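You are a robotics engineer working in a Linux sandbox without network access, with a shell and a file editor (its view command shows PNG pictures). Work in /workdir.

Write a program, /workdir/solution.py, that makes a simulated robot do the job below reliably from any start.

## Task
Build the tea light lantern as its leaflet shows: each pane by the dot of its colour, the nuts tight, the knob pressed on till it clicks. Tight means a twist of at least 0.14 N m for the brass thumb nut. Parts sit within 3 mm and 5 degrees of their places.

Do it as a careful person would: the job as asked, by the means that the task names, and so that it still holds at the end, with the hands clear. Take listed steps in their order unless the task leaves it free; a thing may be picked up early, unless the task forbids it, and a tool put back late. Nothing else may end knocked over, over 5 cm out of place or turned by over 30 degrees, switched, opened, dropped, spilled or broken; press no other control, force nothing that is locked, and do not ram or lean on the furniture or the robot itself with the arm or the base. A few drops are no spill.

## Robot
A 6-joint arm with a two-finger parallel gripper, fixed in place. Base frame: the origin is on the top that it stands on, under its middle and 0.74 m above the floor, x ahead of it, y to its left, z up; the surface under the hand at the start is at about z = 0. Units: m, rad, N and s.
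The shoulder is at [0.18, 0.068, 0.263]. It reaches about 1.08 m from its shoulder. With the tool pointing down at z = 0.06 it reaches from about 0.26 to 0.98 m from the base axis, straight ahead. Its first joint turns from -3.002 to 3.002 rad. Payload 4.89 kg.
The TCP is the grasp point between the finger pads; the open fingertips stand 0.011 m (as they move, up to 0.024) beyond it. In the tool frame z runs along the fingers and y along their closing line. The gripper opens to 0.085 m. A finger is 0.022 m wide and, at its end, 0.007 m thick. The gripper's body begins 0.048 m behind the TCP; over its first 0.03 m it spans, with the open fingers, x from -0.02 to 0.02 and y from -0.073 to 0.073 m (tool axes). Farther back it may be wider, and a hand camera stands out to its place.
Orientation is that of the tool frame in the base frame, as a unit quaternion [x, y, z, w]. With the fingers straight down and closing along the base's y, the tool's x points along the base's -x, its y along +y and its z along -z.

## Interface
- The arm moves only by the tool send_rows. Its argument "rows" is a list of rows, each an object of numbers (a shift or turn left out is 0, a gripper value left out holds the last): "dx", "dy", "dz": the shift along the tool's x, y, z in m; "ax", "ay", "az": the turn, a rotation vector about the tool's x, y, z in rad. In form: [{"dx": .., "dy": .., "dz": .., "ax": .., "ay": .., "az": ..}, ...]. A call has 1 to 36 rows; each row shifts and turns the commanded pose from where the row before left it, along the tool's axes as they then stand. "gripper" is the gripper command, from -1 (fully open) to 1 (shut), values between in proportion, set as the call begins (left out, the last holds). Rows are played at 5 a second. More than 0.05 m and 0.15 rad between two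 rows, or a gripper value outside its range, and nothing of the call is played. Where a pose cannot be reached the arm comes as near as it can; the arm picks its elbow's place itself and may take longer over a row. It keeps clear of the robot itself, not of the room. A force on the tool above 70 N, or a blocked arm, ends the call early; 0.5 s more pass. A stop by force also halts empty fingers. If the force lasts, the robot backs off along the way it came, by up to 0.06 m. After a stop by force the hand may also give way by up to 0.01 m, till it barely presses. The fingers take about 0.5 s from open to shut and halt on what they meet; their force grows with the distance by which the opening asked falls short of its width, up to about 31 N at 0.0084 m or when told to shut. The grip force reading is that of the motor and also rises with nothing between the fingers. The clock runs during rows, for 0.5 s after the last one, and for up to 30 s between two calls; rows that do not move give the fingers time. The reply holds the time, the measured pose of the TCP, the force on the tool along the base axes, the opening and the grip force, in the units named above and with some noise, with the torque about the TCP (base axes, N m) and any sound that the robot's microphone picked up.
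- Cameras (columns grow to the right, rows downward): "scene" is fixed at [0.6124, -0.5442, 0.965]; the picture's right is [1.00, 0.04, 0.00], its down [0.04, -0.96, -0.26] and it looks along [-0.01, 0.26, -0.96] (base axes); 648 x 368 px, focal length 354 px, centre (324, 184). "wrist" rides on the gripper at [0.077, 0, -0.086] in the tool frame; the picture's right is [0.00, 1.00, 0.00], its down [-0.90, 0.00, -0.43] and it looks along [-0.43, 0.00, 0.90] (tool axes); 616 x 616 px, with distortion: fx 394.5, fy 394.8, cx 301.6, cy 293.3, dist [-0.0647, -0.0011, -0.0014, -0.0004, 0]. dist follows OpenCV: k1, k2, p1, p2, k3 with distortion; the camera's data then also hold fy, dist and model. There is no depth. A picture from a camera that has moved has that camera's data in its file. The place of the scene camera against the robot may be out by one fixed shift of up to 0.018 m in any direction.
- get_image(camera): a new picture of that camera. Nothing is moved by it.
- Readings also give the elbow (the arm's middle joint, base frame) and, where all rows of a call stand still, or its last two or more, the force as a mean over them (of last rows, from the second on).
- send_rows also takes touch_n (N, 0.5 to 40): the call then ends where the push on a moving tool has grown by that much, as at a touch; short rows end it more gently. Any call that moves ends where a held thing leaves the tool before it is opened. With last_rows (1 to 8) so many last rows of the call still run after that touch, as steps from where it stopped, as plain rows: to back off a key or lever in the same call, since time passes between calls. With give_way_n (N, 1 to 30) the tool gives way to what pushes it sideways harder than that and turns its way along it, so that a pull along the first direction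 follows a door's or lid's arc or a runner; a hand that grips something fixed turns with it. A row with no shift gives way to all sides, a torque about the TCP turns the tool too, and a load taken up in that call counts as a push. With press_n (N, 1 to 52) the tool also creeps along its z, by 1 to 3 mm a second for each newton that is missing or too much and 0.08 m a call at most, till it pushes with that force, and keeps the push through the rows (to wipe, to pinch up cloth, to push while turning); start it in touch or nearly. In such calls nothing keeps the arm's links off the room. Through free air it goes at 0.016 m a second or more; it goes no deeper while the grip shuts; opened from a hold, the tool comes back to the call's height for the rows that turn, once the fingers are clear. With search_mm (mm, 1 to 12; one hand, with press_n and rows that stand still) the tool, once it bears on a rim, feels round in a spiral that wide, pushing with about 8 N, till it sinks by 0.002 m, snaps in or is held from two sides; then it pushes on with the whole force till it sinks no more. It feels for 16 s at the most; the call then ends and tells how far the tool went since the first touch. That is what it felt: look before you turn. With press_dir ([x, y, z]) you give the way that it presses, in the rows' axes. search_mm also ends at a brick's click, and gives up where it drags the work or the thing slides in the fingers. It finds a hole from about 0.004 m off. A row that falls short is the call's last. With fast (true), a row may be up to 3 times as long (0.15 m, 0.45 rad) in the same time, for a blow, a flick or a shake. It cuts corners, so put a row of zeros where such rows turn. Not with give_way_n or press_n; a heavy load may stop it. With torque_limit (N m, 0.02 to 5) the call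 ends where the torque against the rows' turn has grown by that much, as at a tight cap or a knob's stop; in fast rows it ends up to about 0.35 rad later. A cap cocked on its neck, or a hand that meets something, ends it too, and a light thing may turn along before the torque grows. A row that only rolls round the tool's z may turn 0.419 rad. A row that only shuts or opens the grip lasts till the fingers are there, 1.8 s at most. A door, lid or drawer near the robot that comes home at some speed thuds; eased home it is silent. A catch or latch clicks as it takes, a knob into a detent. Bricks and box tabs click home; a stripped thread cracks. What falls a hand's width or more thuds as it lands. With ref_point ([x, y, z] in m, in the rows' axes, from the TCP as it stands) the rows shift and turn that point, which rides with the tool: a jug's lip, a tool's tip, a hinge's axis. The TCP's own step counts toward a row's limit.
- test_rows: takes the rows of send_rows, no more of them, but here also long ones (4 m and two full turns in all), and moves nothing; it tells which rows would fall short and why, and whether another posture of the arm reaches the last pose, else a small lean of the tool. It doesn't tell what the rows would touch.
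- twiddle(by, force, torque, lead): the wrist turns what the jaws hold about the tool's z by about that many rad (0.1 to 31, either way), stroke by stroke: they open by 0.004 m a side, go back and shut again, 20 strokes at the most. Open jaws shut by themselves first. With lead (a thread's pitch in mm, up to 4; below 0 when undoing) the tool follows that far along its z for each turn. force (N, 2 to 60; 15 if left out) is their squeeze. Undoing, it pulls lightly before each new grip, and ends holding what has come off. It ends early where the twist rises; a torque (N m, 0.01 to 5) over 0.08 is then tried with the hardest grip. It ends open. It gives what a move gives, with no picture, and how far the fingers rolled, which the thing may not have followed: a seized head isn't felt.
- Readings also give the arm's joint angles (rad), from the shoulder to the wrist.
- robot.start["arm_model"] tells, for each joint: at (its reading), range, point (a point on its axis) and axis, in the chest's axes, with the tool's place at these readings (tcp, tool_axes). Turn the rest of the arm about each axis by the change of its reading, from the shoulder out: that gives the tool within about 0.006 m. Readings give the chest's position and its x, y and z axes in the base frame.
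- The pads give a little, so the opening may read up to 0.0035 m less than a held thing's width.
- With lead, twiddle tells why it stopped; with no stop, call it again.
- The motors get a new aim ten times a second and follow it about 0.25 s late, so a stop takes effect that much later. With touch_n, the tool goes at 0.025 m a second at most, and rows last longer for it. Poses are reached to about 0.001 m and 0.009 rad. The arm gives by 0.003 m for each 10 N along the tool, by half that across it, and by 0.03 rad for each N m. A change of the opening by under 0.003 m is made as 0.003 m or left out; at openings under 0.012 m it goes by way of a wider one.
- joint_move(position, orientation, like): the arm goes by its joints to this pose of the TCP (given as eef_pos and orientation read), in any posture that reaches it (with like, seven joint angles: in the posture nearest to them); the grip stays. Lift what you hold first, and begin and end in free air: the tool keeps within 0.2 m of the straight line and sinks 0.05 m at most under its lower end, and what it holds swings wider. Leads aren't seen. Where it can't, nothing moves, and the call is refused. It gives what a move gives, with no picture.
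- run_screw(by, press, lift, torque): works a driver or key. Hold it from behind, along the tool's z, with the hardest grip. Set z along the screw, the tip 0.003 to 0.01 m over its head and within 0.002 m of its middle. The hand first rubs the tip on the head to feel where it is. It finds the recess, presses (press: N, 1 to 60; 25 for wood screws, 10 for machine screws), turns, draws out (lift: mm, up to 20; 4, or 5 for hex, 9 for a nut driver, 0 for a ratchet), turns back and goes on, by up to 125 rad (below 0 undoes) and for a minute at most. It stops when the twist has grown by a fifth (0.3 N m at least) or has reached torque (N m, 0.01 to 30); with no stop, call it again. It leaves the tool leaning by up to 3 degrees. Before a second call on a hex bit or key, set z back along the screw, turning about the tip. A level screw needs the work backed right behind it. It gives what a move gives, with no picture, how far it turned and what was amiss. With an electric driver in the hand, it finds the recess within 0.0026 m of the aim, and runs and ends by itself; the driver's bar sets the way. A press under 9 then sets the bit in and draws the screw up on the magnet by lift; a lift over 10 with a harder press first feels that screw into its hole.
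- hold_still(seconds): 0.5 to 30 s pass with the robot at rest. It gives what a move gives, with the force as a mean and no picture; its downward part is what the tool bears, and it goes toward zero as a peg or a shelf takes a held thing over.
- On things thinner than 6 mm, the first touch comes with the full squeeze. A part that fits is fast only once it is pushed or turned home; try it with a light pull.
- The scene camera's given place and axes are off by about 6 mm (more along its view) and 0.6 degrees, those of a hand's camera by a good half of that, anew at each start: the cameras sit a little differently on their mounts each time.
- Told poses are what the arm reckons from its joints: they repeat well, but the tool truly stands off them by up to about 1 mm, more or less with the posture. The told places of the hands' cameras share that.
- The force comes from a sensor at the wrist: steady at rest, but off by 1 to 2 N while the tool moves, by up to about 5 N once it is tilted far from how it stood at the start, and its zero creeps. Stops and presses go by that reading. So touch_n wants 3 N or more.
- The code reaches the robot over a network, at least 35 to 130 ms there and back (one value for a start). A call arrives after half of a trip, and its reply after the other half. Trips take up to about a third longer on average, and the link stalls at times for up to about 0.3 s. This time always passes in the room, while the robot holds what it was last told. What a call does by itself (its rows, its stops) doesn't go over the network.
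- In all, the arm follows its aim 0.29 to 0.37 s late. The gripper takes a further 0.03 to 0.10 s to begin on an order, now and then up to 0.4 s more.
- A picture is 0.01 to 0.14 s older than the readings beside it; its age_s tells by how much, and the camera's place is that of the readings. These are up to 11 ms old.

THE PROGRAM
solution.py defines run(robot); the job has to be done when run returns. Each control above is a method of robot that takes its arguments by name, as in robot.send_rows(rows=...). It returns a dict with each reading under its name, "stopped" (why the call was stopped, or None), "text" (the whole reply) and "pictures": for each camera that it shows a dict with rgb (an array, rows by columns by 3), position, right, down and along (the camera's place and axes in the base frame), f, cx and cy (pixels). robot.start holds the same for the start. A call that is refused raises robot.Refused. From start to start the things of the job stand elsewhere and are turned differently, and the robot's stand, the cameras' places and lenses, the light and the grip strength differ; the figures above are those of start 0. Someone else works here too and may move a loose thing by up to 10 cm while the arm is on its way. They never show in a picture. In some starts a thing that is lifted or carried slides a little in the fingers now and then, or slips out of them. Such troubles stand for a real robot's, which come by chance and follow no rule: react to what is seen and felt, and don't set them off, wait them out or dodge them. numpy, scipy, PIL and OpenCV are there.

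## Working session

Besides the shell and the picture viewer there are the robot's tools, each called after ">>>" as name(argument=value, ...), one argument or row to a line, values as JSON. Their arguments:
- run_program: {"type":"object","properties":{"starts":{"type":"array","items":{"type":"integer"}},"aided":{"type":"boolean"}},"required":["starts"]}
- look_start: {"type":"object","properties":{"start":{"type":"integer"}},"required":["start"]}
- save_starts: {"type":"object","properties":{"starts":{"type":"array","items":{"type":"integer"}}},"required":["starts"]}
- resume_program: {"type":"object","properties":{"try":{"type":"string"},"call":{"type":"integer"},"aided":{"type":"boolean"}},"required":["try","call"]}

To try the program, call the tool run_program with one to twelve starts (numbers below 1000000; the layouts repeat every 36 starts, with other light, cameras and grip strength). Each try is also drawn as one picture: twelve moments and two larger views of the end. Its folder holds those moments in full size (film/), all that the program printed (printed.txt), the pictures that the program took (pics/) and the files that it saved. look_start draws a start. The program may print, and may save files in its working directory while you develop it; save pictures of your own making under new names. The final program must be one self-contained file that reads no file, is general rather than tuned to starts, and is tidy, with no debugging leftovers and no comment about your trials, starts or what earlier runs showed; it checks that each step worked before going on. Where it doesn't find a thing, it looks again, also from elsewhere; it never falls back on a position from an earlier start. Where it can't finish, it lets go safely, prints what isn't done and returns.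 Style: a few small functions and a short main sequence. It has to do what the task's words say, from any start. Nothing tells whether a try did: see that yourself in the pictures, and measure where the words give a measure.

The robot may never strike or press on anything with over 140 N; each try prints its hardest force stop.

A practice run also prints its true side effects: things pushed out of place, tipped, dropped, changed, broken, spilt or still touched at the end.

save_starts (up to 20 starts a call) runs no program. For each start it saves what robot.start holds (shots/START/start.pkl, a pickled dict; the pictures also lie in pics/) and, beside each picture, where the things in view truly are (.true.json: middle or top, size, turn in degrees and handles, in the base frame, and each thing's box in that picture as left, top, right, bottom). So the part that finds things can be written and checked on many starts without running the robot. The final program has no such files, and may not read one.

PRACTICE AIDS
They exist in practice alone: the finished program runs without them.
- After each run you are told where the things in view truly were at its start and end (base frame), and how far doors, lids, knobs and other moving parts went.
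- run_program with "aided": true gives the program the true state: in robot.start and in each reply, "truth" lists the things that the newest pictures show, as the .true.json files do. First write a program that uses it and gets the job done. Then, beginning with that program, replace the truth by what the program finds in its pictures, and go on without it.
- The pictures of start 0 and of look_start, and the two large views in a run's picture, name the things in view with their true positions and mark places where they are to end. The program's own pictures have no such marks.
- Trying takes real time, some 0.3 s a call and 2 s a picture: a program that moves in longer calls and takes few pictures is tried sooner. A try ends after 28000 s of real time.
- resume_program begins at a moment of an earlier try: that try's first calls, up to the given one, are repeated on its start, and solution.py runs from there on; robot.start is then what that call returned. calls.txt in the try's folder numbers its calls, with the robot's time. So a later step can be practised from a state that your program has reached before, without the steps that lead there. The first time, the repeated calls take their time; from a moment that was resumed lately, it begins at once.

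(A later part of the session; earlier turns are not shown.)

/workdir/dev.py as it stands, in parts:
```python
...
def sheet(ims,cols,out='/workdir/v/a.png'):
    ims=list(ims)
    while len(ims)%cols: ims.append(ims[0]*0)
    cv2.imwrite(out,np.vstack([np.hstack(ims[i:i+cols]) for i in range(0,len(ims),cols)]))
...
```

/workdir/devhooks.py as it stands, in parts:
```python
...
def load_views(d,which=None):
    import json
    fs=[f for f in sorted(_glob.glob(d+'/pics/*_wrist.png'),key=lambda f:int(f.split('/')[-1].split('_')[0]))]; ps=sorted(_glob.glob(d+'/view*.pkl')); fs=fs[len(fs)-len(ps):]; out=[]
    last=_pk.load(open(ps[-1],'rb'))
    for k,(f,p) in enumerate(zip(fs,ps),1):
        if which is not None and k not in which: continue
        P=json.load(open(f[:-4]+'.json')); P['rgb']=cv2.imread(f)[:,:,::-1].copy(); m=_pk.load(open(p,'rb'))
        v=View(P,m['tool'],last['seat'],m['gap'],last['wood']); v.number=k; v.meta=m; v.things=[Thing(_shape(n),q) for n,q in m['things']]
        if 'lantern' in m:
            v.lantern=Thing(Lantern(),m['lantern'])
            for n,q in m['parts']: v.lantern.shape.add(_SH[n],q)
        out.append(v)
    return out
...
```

>>> run_program(
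  starts=[116,117,118,119,120,121,123,124,125,126,127,128],
)

```text
start 116: the program ran to its end; ended at 1553 s after 746 calls; force stops 0; side effects: none; picture: runs/051_start116/film.png
truly, at the start (base frame, m): slate lantern base middle [0.629, -0.255, 0.056], turned -45.0 degrees; cork coaster middle [0.377, -0.299, 0.007], turned -100.0 degrees; tea light holder middle [0.583, -0.439, 0.007], turned -97.0 degrees; white tea light middle [0.618, -0.065, 0.014], turned -121.0 degrees; grooved post middle [0.561, -0.125, 0.039], turned -30.0 degrees; grooved post middle [0.524, -0.099, 0.039], turned 99.0 degrees; grooved post middle [0.468, -0.061, 0.039], turned -103.0 degrees; grooved post middle [0.403, -0.162, 0.039], turned 153.0 degrees; red pane middle [0.85, -0.417, 0.042], turned -51.0 degrees; yellow pane middle [0.785, -0.47, 0.042], turned -51.0 degrees; green pane middle [0.882, -0.393, 0.042], turned -51.0 degrees; blue pane middle [0.816, -0.445, 0.042], turned -51.0 degrees; top frame middle [0.525, 0.037, 0.017], turned -50.0 degrees; copper vent cowl middle [0.715, -0.148, 0.025], turned -38.0 degrees; brass thumb nut middle [0.692, -0.536, 0.009], turned 59.0 degrees; brass thumb nut middle [0.687, -0.413, 0.009], turned 131.0 degrees
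truly, at the end (base frame, m): slate lantern base middle [0.627, -0.252, 0.056], turned -45.0 degrees; grooved post middle [0.627, -0.184, 0.056], turned 46.0 degrees; top frame middle [0.627, -0.252, 0.1], turned -45.0 degrees; copper vent cowl middle [0.626, -0.253, 0.123], turned -69.0 degrees; brass thumb nut middle [0.695, -0.252, 0.114], turned 42.0 degrees; brass thumb nut middle [0.627, -0.32, 0.114], turned 173.0 degrees; brass thumb nut middle [0.627, -0.184, 0.114], turned 23.0 degrees; brass thumb nut middle [0.559, -0.252, 0.114], turned -156.0 degrees; wooden knob middle [0.626, -0.253, 0.153], turned -99.0 degrees; lantern leaflet middle [0.808, 0.018, 0.133], turned -43.0 degrees; pane rack middle [0.832, -0.432, 0.01], turned -52.0 degrees; frame rest middle [0.525, 0.037, 0.006], turned -50.0 degrees
The lantern is built.

start 117: the program ran to its end; ended at 1663 s after 829 calls; force stops 0; side effects: none; picture: runs/051_start117/film.png
truly, at the start (base frame, m): slate lantern base middle [0.325, 0.711, 0.056], turned 46.0 degrees; cork coaster middle [0.314, 0.472, 0.007], turned 136.0 degrees; tea light holder middle [0.115, 0.641, 0.007], turned 159.0 degrees; white tea light middle [0.194, 0.605, 0.014], turned -77.0 degrees; grooved post middle [0.228, 0.415, 0.039], turned 67.0 degrees; grooved post middle [0.241, 0.567, 0.039], turned -116.0 degrees; grooved post middle [0.365, 0.597, 0.039], turned -151.0 degrees; grooved post middle [0.1, 0.741, 0.039], turned 66.0 degrees; red pane middle [0.55, 0.846, 0.042], turned 35.0 degrees; yellow pane middle [0.598, 0.777, 0.042], turned 35.0 degrees; green pane middle [0.528, 0.879, 0.042], turned 35.0 degrees; blue pane middle [0.575, 0.81, 0.042], turned 35.0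 degrees; top frame middle [0.043, 0.55, 0.017], turned 40.0 degrees; copper vent cowl middle [0.19, 0.791, 0.025], turned 43.0 degrees; brass thumb nut middle [0.5, 0.696, 0.009], turned 26.0 degrees; brass thumb nut middle [0.473, 0.763, 0.009], turned 143.0 degrees
truly, at the end (base frame, m): slate lantern base middle [0.325, 0.71, 0.056], turned 45.0 degrees; grooved post middle [0.393, 0.711, 0.056], turned -45.0 degrees; grooved post middle [0.325, 0.642, 0.056], turned -136.0 degrees; red pane middle [0.359, 0.676, 0.057], turned 45.0 degrees; blue pane middle [0.291, 0.676, 0.057], turned 135.0 degrees; top frame middle [0.325, 0.71, 0.1], turned 46.0 degrees; copper vent cowl middle [0.325, 0.711, 0.123], turned -1.0 degrees; brass thumb nut middle [0.257, 0.71, 0.114], turned 11.0 degrees; brass thumb nut middle [0.324, 0.778, 0.114], turned 101.0 degrees; brass thumb nut middle [0.393, 0.711, 0.114], turned 39.0 degrees; brass thumb nut middle [0.325, 0.642, 0.114], turned -135.0 degrees; wooden knob middle [0.325, 0.711, 0.153], turned -71.0 degrees; lantern leaflet middle [0.097, 0.929, 0.133], turned 47.0 degrees; pane rack middle [0.562, 0.829, 0.01], turned 35.0 degrees; frame rest middle [0.043, 0.55, 0.006], turned 40.0 degrees
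The lantern is built.

start 118: the program ran to its end; ended at 1484 s after 727 calls; force stops 0; side effects: none; picture: runs/051_start118/film.png
truly, at the start (base frame, m): slate lantern base middle [0.486, -0.198, 0.056], turned 152.0 degrees; cork coaster middle [0.358, -0.04, 0.007], turned 96.0 degrees; tea light holder middle [0.305, -0.19, 0.007], turned 126.0 degrees; white tea light middle [0.64, -0.081, 0.014], turned 110.0 degrees; grooved post middle [0.717, -0.09, 0.039], turned 11.0 degrees; grooved post middle [0.33, -0.113, 0.039], turned 107.0 degrees; grooved post middle [0.658, -0.214, 0.039], turned -140.0 degrees; grooved post middle [0.444, -0.028, 0.039], turned -137.0 degrees; red pane middle [0.797, -0.383, 0.042], turned -46.0 degrees; yellow pane middle [0.737, -0.441, 0.042], turned -46.0 degrees; green pane middle [0.826, -0.355, 0.042], turned -46.0 degrees; blue pane middle [0.766, -0.413, 0.042], turned -46.0 degrees; top frame middle [0.502, 0.043, 0.017], turned -43.0 degrees; copper vent cowl middle [0.788, -0.212, 0.025], turned -51.0 degrees; brass thumb nut middle [0.632, -0.469, 0.009], turned -158.0 degrees; brass thumb nut middle [0.698, -0.298, 0.009], turned -168.0 degrees
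truly, at the end (base frame, m): slate lantern base middle [0.483, -0.195, 0.056], turned 151.0 degrees; grooved post middle [0.549, -0.176, 0.056], turned -27.0 degrees; grooved post middle [0.418, -0.214, 0.056], turned 151.0 degrees; grooved post middle [0.502, -0.26, 0.056], turned -119.0 degrees; green pane middle [0.461, -0.236, 0.057], turned -29.0 degrees; blue pane middle [0.525, -0.219, 0.057], turned -119.0 degrees; top frame middle [0.483, -0.195, 0.1], turned -29.0 degrees; copper vent cowl middle [0.483, -0.196, 0.123], turned -66.0 degrees; brass thumb nut middle [0.418, -0.214, 0.114], turned -158.0 degrees; brass thumb nut middle [0.502, -0.261, 0.114], turned -142.0 degrees; brass thumb nut middle [0.465, -0.13, 0.114], turned -18.0 degrees; brass thumb nut middle [0.549, -0.176, 0.114], turned -21.0 degrees; wooden knob middle [0.483, -0.196, 0.153], turned -97.0 degrees; frame rest middle [0.502, 0.043, 0.006], turned -44.0 degrees; wick pin middle [0.312, 0.103, 0.064], turned -45.0 degrees; lantern leaflet middle [0.819, 0.006, 0.133], turned -45.0 degrees
The lantern is built.

start 119: the program ran to its end; ended at 1681 s after 799 calls; force stops 0; side effects: none; picture: runs/051_start119/film.png
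truly, at the start (base frame, m): slate lantern base middle [0.7, -0.396, 0.056], turned -45.0 degrees; cork coaster middle [0.513, -0.44, 0.007], turned -57.0 degrees; tea light holder middle [0.558, -0.515, 0.007], turned 161.0 degrees; white tea light middle [0.665, -0.222, 0.014], turned -2.0 degrees; grooved post middle [0.522, -0.073, 0.039], turned -28.0 degrees; grooved post middle [0.448, -0.331, 0.039], turned -16.0 degrees; grooved post middle [0.542, -0.244, 0.039], turned -36.0 degrees; grooved post middle [0.731, -0.177, 0.039], turned 6.0 degrees; red pane middle [0.931, -0.528, 0.042], turned -37.0 degrees; yellow pane middle [0.88, -0.594, 0.042], turned -37.0 degrees; green pane middle [0.955, -0.496, 0.042], turned -37.0 degrees; blue pane middle [0.904, -0.563, 0.042], turned -37.0 degrees; top frame middle [0.603, -0.132, 0.017], turned -46.0 degrees; copper vent cowl middle [0.754, -0.261, 0.025], turned -34.0 degrees; brass thumb nut middle [0.757, -0.588, 0.009], turned 49.0 degrees; brass thumb nut middle [0.839, -0.483, 0.009], turned -56.0 degrees
truly, at the end (base frame, m): slate lantern base middle [0.697, -0.394, 0.056], turned -45.0 degrees; grooved post middle [0.698, -0.461, 0.056], turned -134.0 degrees; grooved post middle [0.63, -0.394, 0.056], turned 134.0 degrees; grooved post middle [0.697, -0.326, 0.056], turned 46.0 degrees; red pane middle [0.664, -0.428, 0.057], turned -45.0 degrees; blue pane middle [0.663, -0.36, 0.057], turned 45.0 degrees; top frame middle [0.698, -0.393, 0.1], turned -45.0 degrees; copper vent cowl middle [0.697, -0.393, 0.123], turned -79.0 degrees; brass thumb nut middle [0.63, -0.394, 0.114], turned 19.0 degrees; brass thumb nut middle [0.765, -0.393, 0.114], turned 79.0 degrees; brass thumb nut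 middle [0.697, -0.326, 0.114], turned 22.0 degrees; brass thumb nut middle [0.698, -0.462, 0.114], turned -10.0 degrees; wooden knob middle [0.697, -0.393, 0.153], turned 164.0 degrees; lantern leaflet middle [0.923, -0.17, 0.133], turned -42.0 degrees; pane rack middle [0.919, -0.544, 0.01], turned -37.0 degrees; frame rest middle [0.604, -0.131, 0.006], turned -47.0 degrees
The lantern is built.

start 120: the program ran to its end; ended at 1692 s after 740 calls; force stops 0; side effects: none; picture: runs/051_start120/film.png
truly, at the start (base frame, m): slate lantern base middle [0.665, -0.235, 0.056], turned -49.0 degrees; cork coaster middle [0.254, -0.197, 0.007], turned 95.0 degrees; tea light holder middle [0.76, -0.136, 0.007], turned 135.0 degrees; white tea light middle [0.682, -0.083, 0.014], turned -129.0 degrees; grooved post middle [0.559, -0.14, 0.039], turned 95.0 degrees; grooved post middle [0.571, -0.419, 0.039], turned 88.0 degrees; grooved post middle [0.37, -0.208, 0.039], turned -37.0 degrees; grooved post middle [0.389, -0.133, 0.039], turned -159.0 degrees; red pane middle [0.845, -0.412, 0.042], turned -44.0 degrees; yellow pane middle [0.787, -0.473, 0.042], turned -44.0 degrees; green pane middle [0.872, -0.383, 0.042], turned -44.0 degrees; blue pane middle [0.814, -0.444, 0.042], turned -44.0 degrees; top frame middle [0.515, -0.019, 0.017], turned -55.0 degrees; copper vent cowl middle [0.501, -0.315, 0.025], turned -53.0 degrees; brass thumb nut middle [0.579, -0.508, 0.009], turned -137.0 degrees; brass thumb nut middle [0.69, -0.424, 0.009], turned 7.0 degrees
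truly, at the end (base frame, m): slate lantern base middle [0.662, -0.233, 0.056], turned -49.0 degrees; grooved post middle [0.656, -0.3, 0.056], turned -140.0 degrees; top frame middle [0.662, -0.233, 0.1], turned -50.0 degrees; copper vent cowl middle [0.662, -0.233, 0.123], turned -60.0 degrees; brass thumb nut middle [0.729, -0.238, 0.114], turned -141.0 degrees; brass thumb nut middle [0.656, -0.3, 0.114], turned -12.0 degrees; brass thumb nut middle [0.594, -0.227, 0.114], turned -6.0 degrees; brass thumb nut middle [0.667, -0.165, 0.114], turned -90.0 degrees; wooden knob middle [0.662, -0.233, 0.153], turned -113.0 degrees; lantern leaflet middle [0.845, -0.019, 0.133], turned -47.0 degrees; pane rack middle [0.831, -0.427, 0.01], turned -44.0 degrees; frame rest middle [0.515, -0.019, 0.006], turned -55.0 degrees
The lantern is built.

start 121: the program ran to its end; ended at 1499 s after 701 calls; force stops 0; side effects: none; picture: runs/051_start121/film.png
truly, at the start (base frame, m): slate lantern base middle [0.548, -0.402, 0.056], turned 41.0 degrees; cork coaster middle [0.366, -0.348, 0.007], turned 33.0 degrees; tea light holder middle [0.373, -0.001, 0.007], turned -127.0 degrees; white tea light middle [0.702, -0.159, 0.014], turned 123.0 degrees; grooved post middle [0.604, -0.226, 0.039], turned -44.0 degrees; grooved post middle [0.329, -0.192, 0.039], turned 26.0 degrees; grooved post middle [0.495, -0.306, 0.039], turned -145.0 degrees; grooved post middle [0.381, -0.128, 0.039], turned 52.0 degrees; red pane middle [0.831, -0.461, 0.042], turned -43.0 degrees; yellow pane middle [0.774, -0.522, 0.042], turned -43.0 degrees; green pane middle [0.858, -0.432, 0.042], turned -43.0 degrees; blue pane middle [0.801, -0.493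, 0.042], turned -43.0 degrees; top frame middle [0.511, -0.021, 0.017], turned -41.0 degrees; copper vent cowl middle [0.463, -0.162, 0.025], turned 21.0 degrees; brass thumb nut middle [0.639, -0.466, 0.009], turned -16.0 degrees; brass thumb nut middle [0.638, -0.343, 0.009], turned -33.0 degrees
truly, at the end (base frame, m): slate lantern base middle [0.544, -0.399, 0.056], turned 41.0 degrees; grooved post middle [0.477, -0.394, 0.056], turned 130.0 degrees; grooved post middle [0.539, -0.467, 0.056], turned -139.0 degrees; blue pane middle [0.507, -0.43, 0.057], turned -49.0 degrees; top frame middle [0.545, -0.4, 0.1], turned -50.0 degrees; copper vent cowl middle [0.544, -0.399, 0.123], turned -29.0 degrees; brass thumb nut middle [0.539, -0.467, 0.114], turned -43.0 degrees; brass thumb nut middle [0.549, -0.332, 0.114], turned -131.0 degrees; brass thumb nut middle [0.477, -0.394, 0.114], turned 66.0 degrees; brass thumb nut middle [0.612, -0.404, 0.114], turned -136.0 degrees; wooden knob middle [0.544, -0.399, 0.153], turned 167.0 degrees; pane rack middle [0.816, -0.477, 0.01], turned -43.0 degrees
The lantern is built.

start 123: the program ran to its end; ended at 1371 s after 678 calls; force stops 0; side effects: none; picture: runs/051_start123/film.png
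truly, at the start (base frame, m): slate lantern base middle [0.771, -0.32, 0.056], turned 39.0 degrees; cork coaster middle [0.596, -0.46, 0.007], turned -16.0 degrees; tea light holder middle [0.602, -0.273, 0.007], turned -83.0 degrees; white tea light middle [0.637, -0.176, 0.014], turned 35.0 degrees; grooved post middle [0.398, -0.276, 0.039], turned 44.0 degrees; grooved post middle [0.397, -0.095, 0.039], turned -91.0 degrees; grooved post middle [0.564, -0.131, 0.039], turned 130.0 degrees; grooved post middle [0.45, -0.284, 0.039], turned 157.0 degrees; red pane middle [0.987, -0.41, 0.042], turned -54.0 degrees; yellow pane middle [0.919, -0.459, 0.042], turned -54.0 degrees; green pane middle [1.019, -0.387, 0.042], turned -54.0 degrees; blue pane middle [0.951, -0.436, 0.042], turned -54.0 degrees; top frame middle [0.602, -0.026, 0.017], turned -42.0 degrees; copper vent cowl middle [0.528, -0.378, 0.025], turned -156.0 degrees; brass thumb nut middle [0.674, -0.496, 0.009], turned -143.0 degrees; brass thumb nut middle [0.754, -0.501, 0.009], turned 103.0 degrees
truly, at the end (base frame, m): slate lantern base middle [0.769, -0.319, 0.056], turned 38.0 degrees; cork coaster middle [0.769, -0.318, 0.023], turned -53.0 degrees; tea light holder middle [0.769, -0.318, 0.032], turned -86.0 degrees; white tea light middle [0.768, -0.318, 0.042], turned -2.0 degrees; grooved post middle [0.76, -0.386, 0.056], turned -142.0 degrees; grooved post middle [0.836, -0.327, 0.056], turned -52.0 degrees; grooved post middle [0.701, -0.311, 0.056], turned 128.0 degrees; red pane middle [0.798, -0.357, 0.057], turned 38.0 degrees; yellow pane middle [0.806, -0.288, 0.057], turned -52.0 degrees; blue pane middle [0.731, -0.348, 0.057], turned 128.0 degrees; top frame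 middle [0.769, -0.319, 0.1], turned -52.0 degrees; copper vent cowl middle [0.528, -0.378, 0.025], turned -156.0 degrees; brass thumb nut middle [0.701, -0.31, 0.114], turned -147.0 degrees; brass thumb nut middle [0.76, -0.386, 0.114], turned 72.0 degrees; brass thumb nut middle [0.777, -0.251, 0.114], turned -177.0 degrees; brass thumb nut middle [0.879, -0.395, 0.01], turned 20.0 degrees
Not done: the nut is out of reach, so the lantern has only 15 of its parts.

start 124: the program ran to its end; ended at 1500 s after 697 calls; force stops 0; side effects: none; picture: runs/051_start124/film.png
truly, at the start (base frame, m): slate lantern base middle [0.635, -0.329, 0.056], turned -47.0 degrees; cork coaster middle [0.478, -0.386, 0.007], turned 42.0 degrees; tea light holder middle [0.566, -0.527, 0.007], turned 7.0 degrees; white tea light middle [0.668, -0.149, 0.014], turned 36.0 degrees; grooved post middle [0.489, -0.231, 0.039], turned 49.0 degrees; grooved post middle [0.37, -0.284, 0.039], turned 157.0 degrees; grooved post middle [0.543, -0.235, 0.039], turned 140.0 degrees; grooved post middle [0.457, -0.164, 0.039], turned 110.0 degrees; red pane middle [0.862, -0.501, 0.042], turned -45.0 degrees; yellow pane middle [0.803, -0.56, 0.042], turned -45.0 degrees; green pane middle [0.891, -0.473, 0.042], turned -45.0 degrees; blue pane middle [0.831, -0.532, 0.042], turned -45.0 degrees; top frame middle [0.571, -0.04, 0.017], turned -22.0 degrees; copper vent cowl middle [0.753, -0.257, 0.025], turned -57.0 degrees; brass thumb nut middle [0.665, -0.464, 0.009], turned 50.0 degrees; brass thumb nut middle [0.774, -0.456, 0.009], turned 125.0 degrees
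truly, at the end (base frame, m): slate lantern base middle [0.631, -0.326, 0.056], turned -47.0 degrees; grooved post middle [0.563, -0.323, 0.056], turned 134.0 degrees; grooved post middle [0.628, -0.394, 0.056], turned -137.0 degrees; grooved post middle [0.634, -0.258, 0.056], turned 43.0 degrees; red pane middle [0.595, -0.358, 0.057], turned -47.0 degrees; blue pane middle [0.598, -0.291, 0.057], turned 42.0 degrees; top frame middle [0.63, -0.326, 0.1], turned -47.0 degrees; copper vent cowl middle [0.63, -0.325, 0.123], turned -59.0 degrees; brass thumb nut middle [0.628, -0.394, 0.114], turned 12.0 degrees; brass thumb nut middle [0.699, -0.329, 0.114], turned 133.0 degrees; brass thumb nut middle [0.563, -0.323, 0.114], turned -133.0 degrees; brass thumb nut middle [0.634, -0.258, 0.114], turned -98.0 degrees; wooden knob middle [0.63, -0.325, 0.153], turned 35.0 degrees; lantern leaflet middle [0.9, -0.168, 0.133], turned -42.0 degrees; pane rack middle [0.847, -0.517, 0.01], turned -45.0 degrees; frame rest middle [0.571, -0.04, 0.006], turned -22.0 degrees
The lantern is built.

start 125: the program ran to its end; ended at 2171 s after 1019 calls; force stops 0; side effects: none; picture: runs/051_start125/film.png
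truly, at the start (base frame, m): slate lantern base middle [0.553, -0.254, 0.056], turned -45.0 degrees; cork coaster middle [0.274, -0.238, 0.007], turned 94.0 degrees; tea light holder middle [0.459, -0.151, 0.007], turned 108.0 degrees; white tea light middle [0.513, -0.103, 0.014], turned -16.0 degrees; grooved post middle [0.554, -0.064, 0.039], turned -110.0 degrees; grooved post middle [0.358, -0.061, 0.039], turned 105.0 degrees; grooved post middle [0.406, -0.121, 0.039], turned 103.0 degrees; grooved post middle [0.297, -0.092, 0.039], turned 140.0 degrees; red pane middle [0.823, -0.308, 0.042], turned -48.0 degrees; yellow pane middle [0.761, -0.364, 0.042], turned -48.0 degrees; green pane middle [0.853, -0.281, 0.042], turned -48.0 degrees; blue pane middle [0.791, -0.337, 0.042], turned -48.0 degrees; top frame middle [0.472, 0.016, 0.017], turned -45.0 degrees; copper vent cowl middle [0.64, -0.116, 0.025], turned -51.0 degrees; brass thumb nut middle [0.646, -0.404, 0.009], turned 94.0 degrees; brass thumb nut middle [0.674, -0.346, 0.009], turned 96.0 degrees
truly, at the end (base frame, m): slate lantern base middle [0.551, -0.25, 0.056], turned -46.0 degrees; grooved post middle [0.552, -0.182, 0.056], turned 44.0 degrees; grooved post middle [0.55, -0.318, 0.056], turned -136.0 degrees; grooved post middle [0.483, -0.249, 0.056], turned 136.0 degrees; red pane middle [0.516, -0.283, 0.057], turned -46.0 degrees; blue pane middle [0.518, -0.215, 0.057], turned 44.0 degrees; top frame middle [0.55, -0.25, 0.1], turned -46.0 degrees; copper vent cowl middle [0.551, -0.25, 0.123], turned -97.0 degrees; brass thumb nut middle [0.552, -0.182, 0.114], turned 130.0 degrees; brass thumb nut middle [0.619, -0.251, 0.114], turned -130.0 degrees; brass thumb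 nut middle [0.55, -0.318, 0.114], turned 74.0 degrees; brass thumb nut middle [0.483, -0.249, 0.114], turned 103.0 degrees; wooden knob middle [0.551, -0.25, 0.153], turned -66.0 degrees; pane rack middle [0.806, -0.323, 0.01], turned -48.0 degrees; lantern leaflet middle [0.703, 0.052, 0.133], turned -43.0 degrees; frame rest middle [0.473, 0.016, 0.006], turned -45.0 degrees
The lantern is built.

start 126: the program ran to its end; ended at 2090 s after 1031 calls; force stops 0; side effects: none; picture: runs/051_start126/film.png
truly, at the start (base frame, m): slate lantern base middle [0.629, -0.255, 0.056], turned -45.0 degrees; cork coaster middle [0.671, -0.444, 0.007], turned -62.0 degrees; tea light holder middle [0.455, -0.243, 0.007], turned -53.0 degrees; white tea light middle [0.641, -0.037, 0.014], turned -52.0 degrees; grooved post middle [0.6, -0.074, 0.039], turned -60.0 degrees; grooved post middle [0.471, -0.08, 0.039], turned -160.0 degrees; grooved post middle [0.574, -0.132, 0.039], turned 50.0 degrees; grooved post middle [0.442, -0.027, 0.039], turned 142.0 degrees; red pane middle [0.794, -0.487, 0.042], turned -46.0 degrees; yellow pane middle [0.734, -0.545, 0.042], turned -46.0 degrees; green pane middle [0.823, -0.459, 0.042], turned -46.0 degrees; blue pane middle [0.763, -0.517, 0.042], turned -46.0 degrees; top frame middle [0.532, 0.017, 0.017], turned -40.0 degrees; copper vent cowl middle [0.687, -0.122, 0.025], turned 126.0 degrees; brass thumb nut middle [0.507, -0.437, 0.009], turned -45.0 degrees; brass thumb nut middle [0.71, -0.355, 0.009], turned 104.0 degrees
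truly, at the end (base frame, m): slate lantern base middle [0.626, -0.251, 0.056], turned -45.0 degrees; grooved post middle [0.558, -0.251, 0.056], turned 134.0 degrees; grooved post middle [0.627, -0.319, 0.056], turned -136.0 degrees; grooved post middle [0.626, -0.183, 0.056], turned 47.0 degrees; red pane middle [0.592, -0.284, 0.057], turned -45.0 degrees; blue pane middle [0.592, -0.217, 0.057], turned 45.0 degrees; top frame middle [0.626, -0.251, 0.1], turned -45.0 degrees; copper vent cowl middle [0.626, -0.251, 0.123], turned 81.0 degrees; brass thumb nut middle [0.626, -0.319, 0.114], turned 133.0 degrees; brass thumb nut middle [0.558, -0.251, 0.114], turned 105.0 degrees; brass thumb nut middle [0.694, -0.251, 0.114], turned -65.0 degrees; brass thumb nut middle [0.626, -0.183, 0.114], turned 119.0 degrees; wooden knob middle [0.626, -0.251, 0.153], turned -71.0 degrees; lantern leaflet middle [0.86, -0.044, 0.133], turned -44.0 degrees; frame rest middle [0.532, 0.017, 0.006], turned -40.0 degrees; pane rack middle [0.778, -0.503, 0.01], turned -46.0 degrees
The lantern is built.

start 127: the program ran to its end; ended at 1594 s after 750 calls; force stops 0; side effects: none; picture: runs/051_start127/film.png
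truly, at the start (base frame, m): slate lantern base middle [0.494, -0.333, 0.056], turned 34.0 degrees; cork coaster middle [0.455, -0.139, 0.007], turned 138.0 degrees; tea light holder middle [0.733, -0.333, 0.007], turned -27.0 degrees; white tea light middle [0.496, -0.05, 0.014], turned -52.0 degrees; grooved post middle [0.526, -0.202, 0.039], turned 60.0 degrees; grooved post middle [0.565, 0.018, 0.039], turned -48.0 degrees; grooved post middle [0.369, -0.06, 0.039], turned 119.0 degrees; grooved post middle [0.623, -0.211, 0.039], turned 158.0 degrees; red pane middle [0.796, -0.414, 0.042], turned -43.0 degrees; yellow pane middle [0.739, -0.475, 0.042], turned -43.0 degrees; green pane middle [0.823, -0.384, 0.042], turned -43.0 degrees; blue pane middle [0.766, -0.446, 0.042], turned -43.0 degrees; top frame middle [0.484, 0.088, 0.017], turned -37.0 degrees; copper vent cowl middle [0.649, -0.104, 0.025], turned -35.0 degrees; brass thumb nut middle [0.65, -0.409, 0.009], turned -26.0 degrees; brass thumb nut middle [0.656, -0.305, 0.009], turned -28.0 degrees
truly, at the end (base frame, m): slate lantern base middle [0.493, -0.331, 0.056], turned 34.0 degrees; grooved post middle [0.506, -0.264, 0.056], turned 36.0 degrees; grooved post middle [0.48, -0.397, 0.056], turned -145.0 degrees; grooved post middle [0.426, -0.318, 0.056], turned 122.0 degrees; green pane middle [0.467, -0.292, 0.057], turned 34.0 degrees; blue pane middle [0.453, -0.358, 0.057], turned -56.0 degrees; top frame middle [0.494, -0.331, 0.1], turned -146.0 degrees; copper vent cowl middle [0.493, -0.331, 0.123], turned -68.0 degrees; brass thumb nut middle [0.48, -0.397, 0.114], turned -126.0 degrees; brass thumb nut middle [0.426, -0.318, 0.114], turned -57.0 degrees; brass thumb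 nut middle [0.506, -0.264, 0.114], turned -90.0 degrees; brass thumb nut middle [0.559, -0.344, 0.114], turned -134.0 degrees; wooden knob middle [0.493, -0.331, 0.153], turned -108.0 degrees; pane rack middle [0.781, -0.43, 0.01], turned -43.0 degrees
The lantern is built.

start 128: the program ran to its end; ended at 1698 s after 771 calls; force stops 0; side effects: none; picture: runs/051_start128/film.png
truly, at the start (base frame, m): slate lantern base middle [0.506, -0.293, 0.056], turned 62.0 degrees; cork coaster middle [0.366, -0.208, 0.007], turned -115.0 degrees; tea light holder middle [0.357, -0.068, 0.007], turned -154.0 degrees; white tea light middle [0.445, -0.085, 0.014], turned -35.0 degrees; grooved post middle [0.558, -0.039, 0.039], turned 97.0 degrees; grooved post middle [0.319, -0.26, 0.039], turned -32.0 degrees; grooved post middle [0.629, -0.094, 0.039], turned -72.0 degrees; grooved post middle [0.632, -0.021, 0.039], turned -32.0 degrees; red pane middle [0.786, -0.425, 0.042], turned -42.0 degrees; yellow pane middle [0.73, -0.487, 0.042], turned -42.0 degrees; green pane middle [0.812, -0.395, 0.042], turned -42.0 degrees; blue pane middle [0.757, -0.457, 0.042], turned -42.0 degrees; top frame middle [0.487, 0.094, 0.017], turned -48.0 degrees; copper vent cowl middle [0.676, -0.201, 0.025], turned 171.0 degrees; brass thumb nut middle [0.551, -0.431, 0.009], turned -128.0 degrees; brass thumb nut middle [0.716, -0.327, 0.009], turned -40.0 degrees
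truly, at the end (base frame, m): slate lantern base middle [0.503, -0.29, 0.056], turned 63.0 degrees; grooved post middle [0.523, -0.355, 0.056], turned -117.0 degrees; grooved post middle [0.482, -0.226, 0.056], turned 63.0 degrees; grooved post middle [0.439, -0.311, 0.056], turned 152.0 degrees; green pane middle [0.461, -0.269, 0.057], turned -117.0 degrees; top frame middle [0.503, -0.29, 0.1], turned -28.0 degrees; copper vent cowl middle [0.503, -0.291, 0.123], turned 143.0 degrees; brass thumb nut middle [0.482, -0.225, 0.114], turned -143.0 degrees; brass thumb nut middle [0.524, -0.355, 0.114], turned 22.0 degrees; brass thumb nut middle [0.567, -0.269, 0.114], turned -24.0 degrees; brass thumb nut middle [0.438, -0.311, 0.114], turned -136.0 degrees; wooden knob middle [0.503, -0.291, 0.153], turned 140.0 degrees; pane rack middle [0.771, -0.441, 0.01], turned -42.0 degrees
The lantern is built.
```

View /workdir/runs/051_start123/film.png

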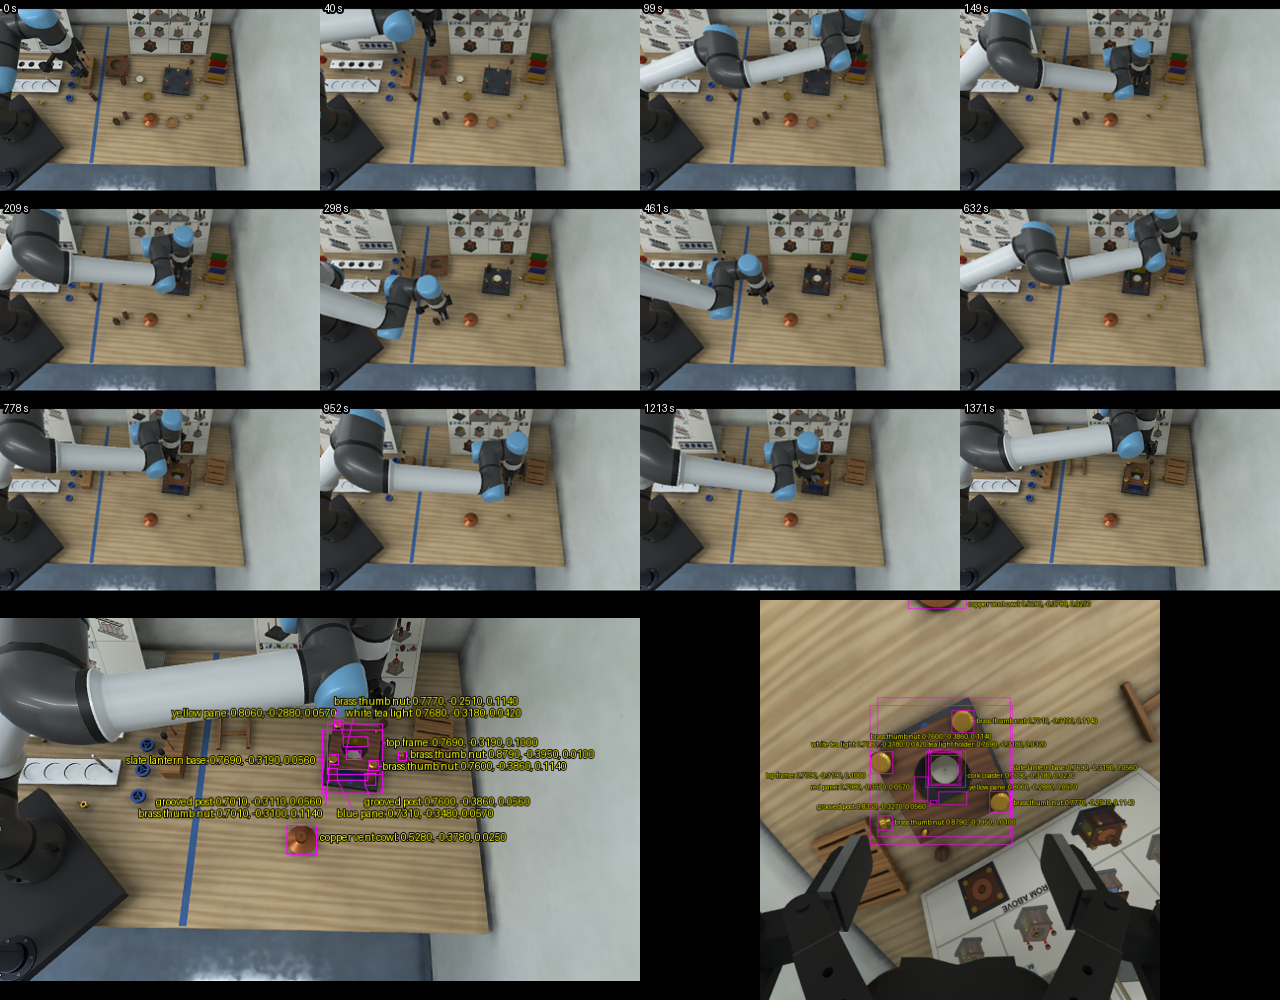

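```bash
cd /workdir; ls runs/051_start123 runs/051_start123/pics | tail -30; tail -70 runs/051_start123/calls.txt | cut -c1-170; cat src/c_arm.py; cat dev.py
```

```text
667_wrist.json
667_wrist.png
670_wrist.json
670_wrist.png
687_wrist.json
687_wrist.png
692_wrist.json
692_wrist.png
695_wrist.json
695_wrist.png
700_wrist.json
700_wrist.png
703_wrist.json
703_wrist.png
708_wrist.json
708_wrist.png
711_wrist.json
711_wrist.png
716_wrist.json
716_wrist.png
719_wrist.json
719_wrist.png
724_wrist.json
724_wrist.png
727_wrist.json
727_wrist.png
732_wrist.json
732_wrist.png
736_wrist.json
736_wrist.png
609 1130.3 s test_rows
610 1130.3 s test_rows
611 1133.1 s send_rows
612 1133.2 s get_image
613 1134.4 s send_rows
614 1136.7 s send_rows
615 1136.8 s get_image
616 1138.0 s send_rows
617 1140.0 s send_rows
618 1142.0 s send_rows
619 1144.4 s send_rows
620 1146.2 s send_rows
621 1147.4 s send_rows
622 1149.8 s send_rows
623 1213.5 s twiddle
624 1274.6 s twiddle
625 1298.3 s twiddle
626 1299.2 s send_rows
627 1300.6 s send_rows
628 1301.9 s send_rows
629 1302.0 s get_image
630 1305.8 s send_rows
631 1306.8 s send_rows
632 1306.8 s test_rows
633 1308.6 s send_rows
634 1308.7 s get_image
635 1308.8 s test_rows
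636 1311.8 s send_rows
637 1311.9 s get_image
638 1315.7 s send_rows
639 1316.7 s send_rows
640 1316.7 s test_rows
641 1319.7 s send_rows
642 1319.8 s get_image
643 1319.9 s test_rows
644 1322.9 s send_rows
645 1323.0 s get_image
646 1326.8 s send_rows
647 1327.7 s send_rows
648 1327.8 s test_rows
649 1330.8 s send_rows
650 1330.9 s get_image
651 1331.0 s test_rows
652 1334.0 s send_rows
653 1334.0 s get_image
654 1337.8 s send_rows
655 1338.7 s send_rows
656 1338.8 s test_rows
657 1341.8 s send_rows
658 1341.8 s get_image
659 1342.0 s test_rows
660 1345.0 s send_rows
661 1345.0 s get_image
662 1348.6 s send_rows
663 1349.6 s send_rows
664 1349.7 s test_rows
665 1352.6 s send_rows
666 1352.7 s get_image
667 1352.8 s test_rows
668 1355.8 s send_rows
669 1355.9 s get_image
670 1359.8 s send_rows
671 1360.7 s send_rows
672 1360.8 s test_rows
673 1363.8 s send_rows
674 1363.8 s get_image
675 1364.0 s test_rows
676 1366.9 s send_rows
677 1367.0 s get_image
678 1370.8 s send_rows


# ---------------------------------------------------------------- arm

FIRST_AXIS, SHOULDER_Z, WRIST_SIDE, WRIST_LINK, WRIST_TO_TCP, STRETCH = 60, 263, 134, 100, 242, 812
ROLL_LIMIT = 3.0
FULL_GAP = 85
HOUSING = 55 * unit(np.array(list(itertools.product((-1, 0, 1), repeat=3))))


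def wrist_axes(tool):
    """The first joint, the middle of the wrist and the directions of the two links that lead up to it."""
    wrist = tool[:3, 3] - WRIST_TO_TCP * tool[:3, 2]
    offset = wrist[:2] - (FIRST_AXIS, 0)
    first = bearing(offset) - np.arcsin(min(1, WRIST_SIDE / norm(offset)))
    side = heading(first + PI / 2)
    return first, wrist, side, unit(np.cross(tool[:3, 2], side))


def posture(tool):
    """The first joint, the last joint and the reach to spare at a tool pose."""
    first, wrist, side, link = wrist_axes(tool)
    roll = np.arctan2(np.cross(link, -tool[:3, 0]) @ tool[:3, 2], link @ -tool[:3, 0])
    return first, roll, STRETCH - norm(wrist - (FIRST_AXIS, 0, SHOULDER_Z) - WRIST_SIDE * side - WRIST_LINK * link)


def hand_points(tool, gap):
    """Points of the fingers, the hand and the housings of the wrist at a tool pose."""
    _, wrist, side, link = wrist_axes(tool)
    housings = wrist - np.array([(0, 0), (50, 0), (WRIST_LINK, 0), (WRIST_LINK, 65), (WRIST_LINK, 130)]) @ (link, side)
    hand = apply(tool, np.vstack([*fingers(min(FULL_GAP, round(gap))), HAND_BODY]))
    return np.vstack([hand, *(housings[:, None] + HOUSING)])


def reachable(tool):
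    _, roll, spare = posture(tool)
    return abs(roll) < ROLL_LIMIT and spare > 0


def between(start, end, step, turn_step):
    """Poses along a straight line, rolling the way round that the last joint allows."""
    lean = swing(start[:3, 2], end[:3, 2])
    roll = yaw_of(inv(pose(turn=lean) @ start) @ end)
    (first0, roll0, _), (first1, roll1, _) = posture(start), posture(end)
    roll += 2 * PI * round((roll1 - roll0 - wrap(first1 - first0) - roll) / (2 * PI))
    shift = end[:3, 3] - start[:3, 3]
    count = int(max(1, np.ceil(norm(shift) / step), np.ceil(np.hypot(norm(lean), roll) / turn_step)))
    poses = []
    for part in np.arange(1, count + 1) / count:
        poses.append(pose(turn=lean * part) @ start @ flat(yaw=roll * part))
        poses[-1][:3, 3] = start[:3, 3] + shift * part
    return poses


class Arm:
    """Moves the tool and keeps the latest readings."""

    def __init__(self, robot):
        self.robot = robot
        self.sounds, self.asked = "", FULL_GAP
        self.act(robot.start)

    def read(self, reply):
        self.reply = reply
        self.pose = pose(np.array(reply["eef_pos"]) * 1000, Rotation.from_quat(reply["orientation"]).as_rotvec())
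        self.gap = reply["finger_gap"] * 1000
        self.sounds += "".join(line for line in reply["text"].splitlines() if line.startswith("heard"))
        return reply

    def act(self, reply):
        """Takes over from a call that has left the tool where it saw fit."""
        self.read(reply)
        self.aim = self.pose
        return reply

    def rows(self, goals, step, turn_step):
        rows, last = [], self.aim
        for goal in goals:
            for target in between(last, goal, step, turn_step):
                change = inv(last) @ target
                values = np.r_[change[:3, 3] / 1000, turn_of(change)]
                rows.append(dict(zip(("dx", "dy", "dz", "ax", "ay", "az"), values.tolist())))
                last = target
        return rows

    def can_pass(self, *goals):
        return "would fall short" not in self.robot.test_rows(rows=self.rows(goals, 150, 0.7)[:36])["text"]

    def move(self, *goals, step=40, turn_step=0.14, **options):
        """Goes through the goals in straight lines; tells whether it got to the last one."""
        rows = self.rows(goals, step, turn_step)
        for first in range(0, len(rows), 36):
            reply = self.read(self.robot.send_rows(rows=rows[first:first + 36], **options))
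            if reply["stopped"] or "out of reach" in reply["text"]:
                self.aim = self.pose
                return False
        self.aim = goals[-1]
        return True

    def settle(self):
        """Takes out what the tool stands off its aim by more than the drive's own grain."""
        goal = self.aim
        for _ in range(3):
            shift = self.pose[:3, 3] - goal[:3, 3]
            turn = turn_of(self.pose @ inv(goal))
            shift, turn = shift * (abs(shift) > 0.65), turn * (abs(turn) > 0.006)
            if not shift.any() and not turn.any():
                break
            self.aim = pose(turn=turn) @ goal
            self.aim[:3, 3] = goal[:3, 3] + shift
            if not self.move(goal):
                break

    def grip(self, gap):
        """Sets the opening and waits till the fingers are there or press on something."""
        self.asked = float(np.clip(gap, 0, FULL_GAP))
        self.read(self.robot.send_rows(rows=[{"dz": 0.0}], gripper=1 - 2 * self.asked / FULL_GAP))
        if abs(self.gap - self.asked) > 2 and self.reply["grasp_force"] < 10:
            self.read(self.robot.hold_still(seconds=1.0))

    def empty(self):
        """Whether nothing keeps the fingers from the opening asked."""
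        return self.gap < self.asked + (0.25 if self.reply["grasp_force"] > 0.8 else 1.2)
"""offline helpers"""
import glob,json,pickle,time,os,sys
_src=''.join(open(f).read() for f in sorted(glob.glob('/workdir/src/*.py')))
exec(compile(_src+open('/workdir/devhooks.py').read(),'sol','exec'))
np.set_printoptions(precision=2,suppress=True,linewidth=200)
CAM=np.eye(4); CAM[:3,:3]=np.c_[(0,1,0),(-0.9026,0,-0.4305),(-0.4305,0,0.9026)]; CAM[:3,3]=(76,0.8,-86.9)
def pic(f):
    P=json.load(open(f[:-4]+'.json')); P['rgb']=cv2.imread(f)[:,:,::-1].copy(); return P
def mkview(P,gap=85,mount=np.eye(4),wood=WOOD):
    return View(P,camera_pose(P)@inv(CAM),CAM@mount,gap,wood)
def truth(k):
    out={}
    for c in ('scene','wrist'):
        for t in json.load(open(f'/workdir/shots/{k%36}/pics/000_{c}.true.json'))['things']:
            out[(t['name'],tuple(t['centre']))]=t
    res=[]
    for t in out.values():
        n=t['name']; S=[s for s in [BASE,COASTER,HOLDER,TEA_LIGHT,POST,FRAME,NUT,COWL,KNOB]+PANES if s.name in n]
        if not S: continue
        res.append(Thing(S[0],flat(t['centre'][0]*1000,t['centre'][1]*1000,t['foot_top_z'][0]*1000,t['yaw']*DEG)))
    return res
def overlay(v,things,z=2,box=None,others=True,size=None):
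    pts=[v.project(apply(t.pose,v.edges(t.shape,t.pose,[o for o in things if o is not t] if others else [])[0])) for t in things]
    p=np.vstack(pts) if pts else np.zeros((0,2))
    lo,hi=(np.array([0,0]),np.array([616,616]))
    if box is not None:
        q=v.project(apply(box.pose,box.shape.edges[:,:3])); c=(q.min(0)+q.max(0))/2; h=int(min(308,max(q.max(0)-q.min(0))/2+12))
        lo=np.clip(c-h,0,616-2*h).astype(int); hi=lo+2*h
    if size: z=size/(hi[0]-lo[0])
    im=v.rgb[:,:,::-1].copy()
    cs,_=cv2.findContours(v.open,cv2.RETR_LIST,cv2.CHAIN_APPROX_NONE); cv2.drawContours(im,cs,-1,(0,0,255),1)
    s=int(round((hi[0]-lo[0])*z)); im=cv2.resize(im[lo[1]:hi[1],lo[0]:hi[0]],(s,s),interpolation=cv2.INTER_CUBIC if z>1 else cv2.INTER_AREA)
    for q in (p-lo+.5)*z-.5: cv2.circle(im,tuple(np.round(q*16).astype(int).tolist()),14,(255,255,0),-1,cv2.LINE_AA,4)
    return im
def sheet(ims,cols,out='/workdir/v/a.png'):
    ims=list(ims)
    while len(ims)%cols: ims.append(ims[0]*0)
    cv2.imwrite(out,np.vstack([np.hstack(ims[i:i+cols]) for i in range(0,len(ims),cols)]))
STARTS=[2,4,7,9,13,14,15,17,19,32,33]
def wrists(k): return [pic(f) for f in sorted(glob.glob(f'/workdir/runs/009_start{k}/pics/*wrist.png'))[-12:]]
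```

```bash
cd /workdir && cat > e43.py <<'E'
from dev import *
d='runs/051_start123/pics/'
fs=sorted(glob.glob(d+'*_wrist.png'),key=lambda f:int(f.split('/')[-1].split('_')[0]))
print([f.split('/')[-1].split('_')[0] for f in fs])
ims=[]
for f in fs:
    n=int(f.split('/')[-1].split('_')[0])
    if 20<n<140:
        im=cv2.resize(cv2.imread(f),(256,256),interpolation=cv2.INTER_AREA); cv2.putText(im,str(n),(3,14),0,.5,(0,255,0),1); ims.append(im)
sheet(ims[:30],6)
E
python e43.py
```

```text
['000', '003', '007', '010', '014', '018', '021', '025', '028', '032', '035', '039', '042', '047', '054', '056', '063', '067', '071', '075', '078', '082', '085', '089', '094', '101', '103', '109', '113', '130', '135', '141', '144', '149', '153', '171', '175', '182', '184', '189', '193', '201', '206', '214', '216', '222', '225', '236', '240', '248', '250', '255', '258', '270', '274', '280', '282', '288', '291', '302', '306', '313', '315', '321', '324', '333', '338', '340', '348', '362', '368', '375', '393', '398', '400', '407', '412', '417', '433', '438', '440', '446', '458', '463', '467', '484', '489', '491', '498', '516', '521', '525', '541', '545', '551', '553', '558', '561', '571', '575', '583', '585', '590', '593', '615', '619', '624', '626', '631', '635', '651', '655', '660', '662', '667', '670', '687', '692', '695', '700', '703', '708', '711', '716', '719', '724', '727', '732', '736']
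```

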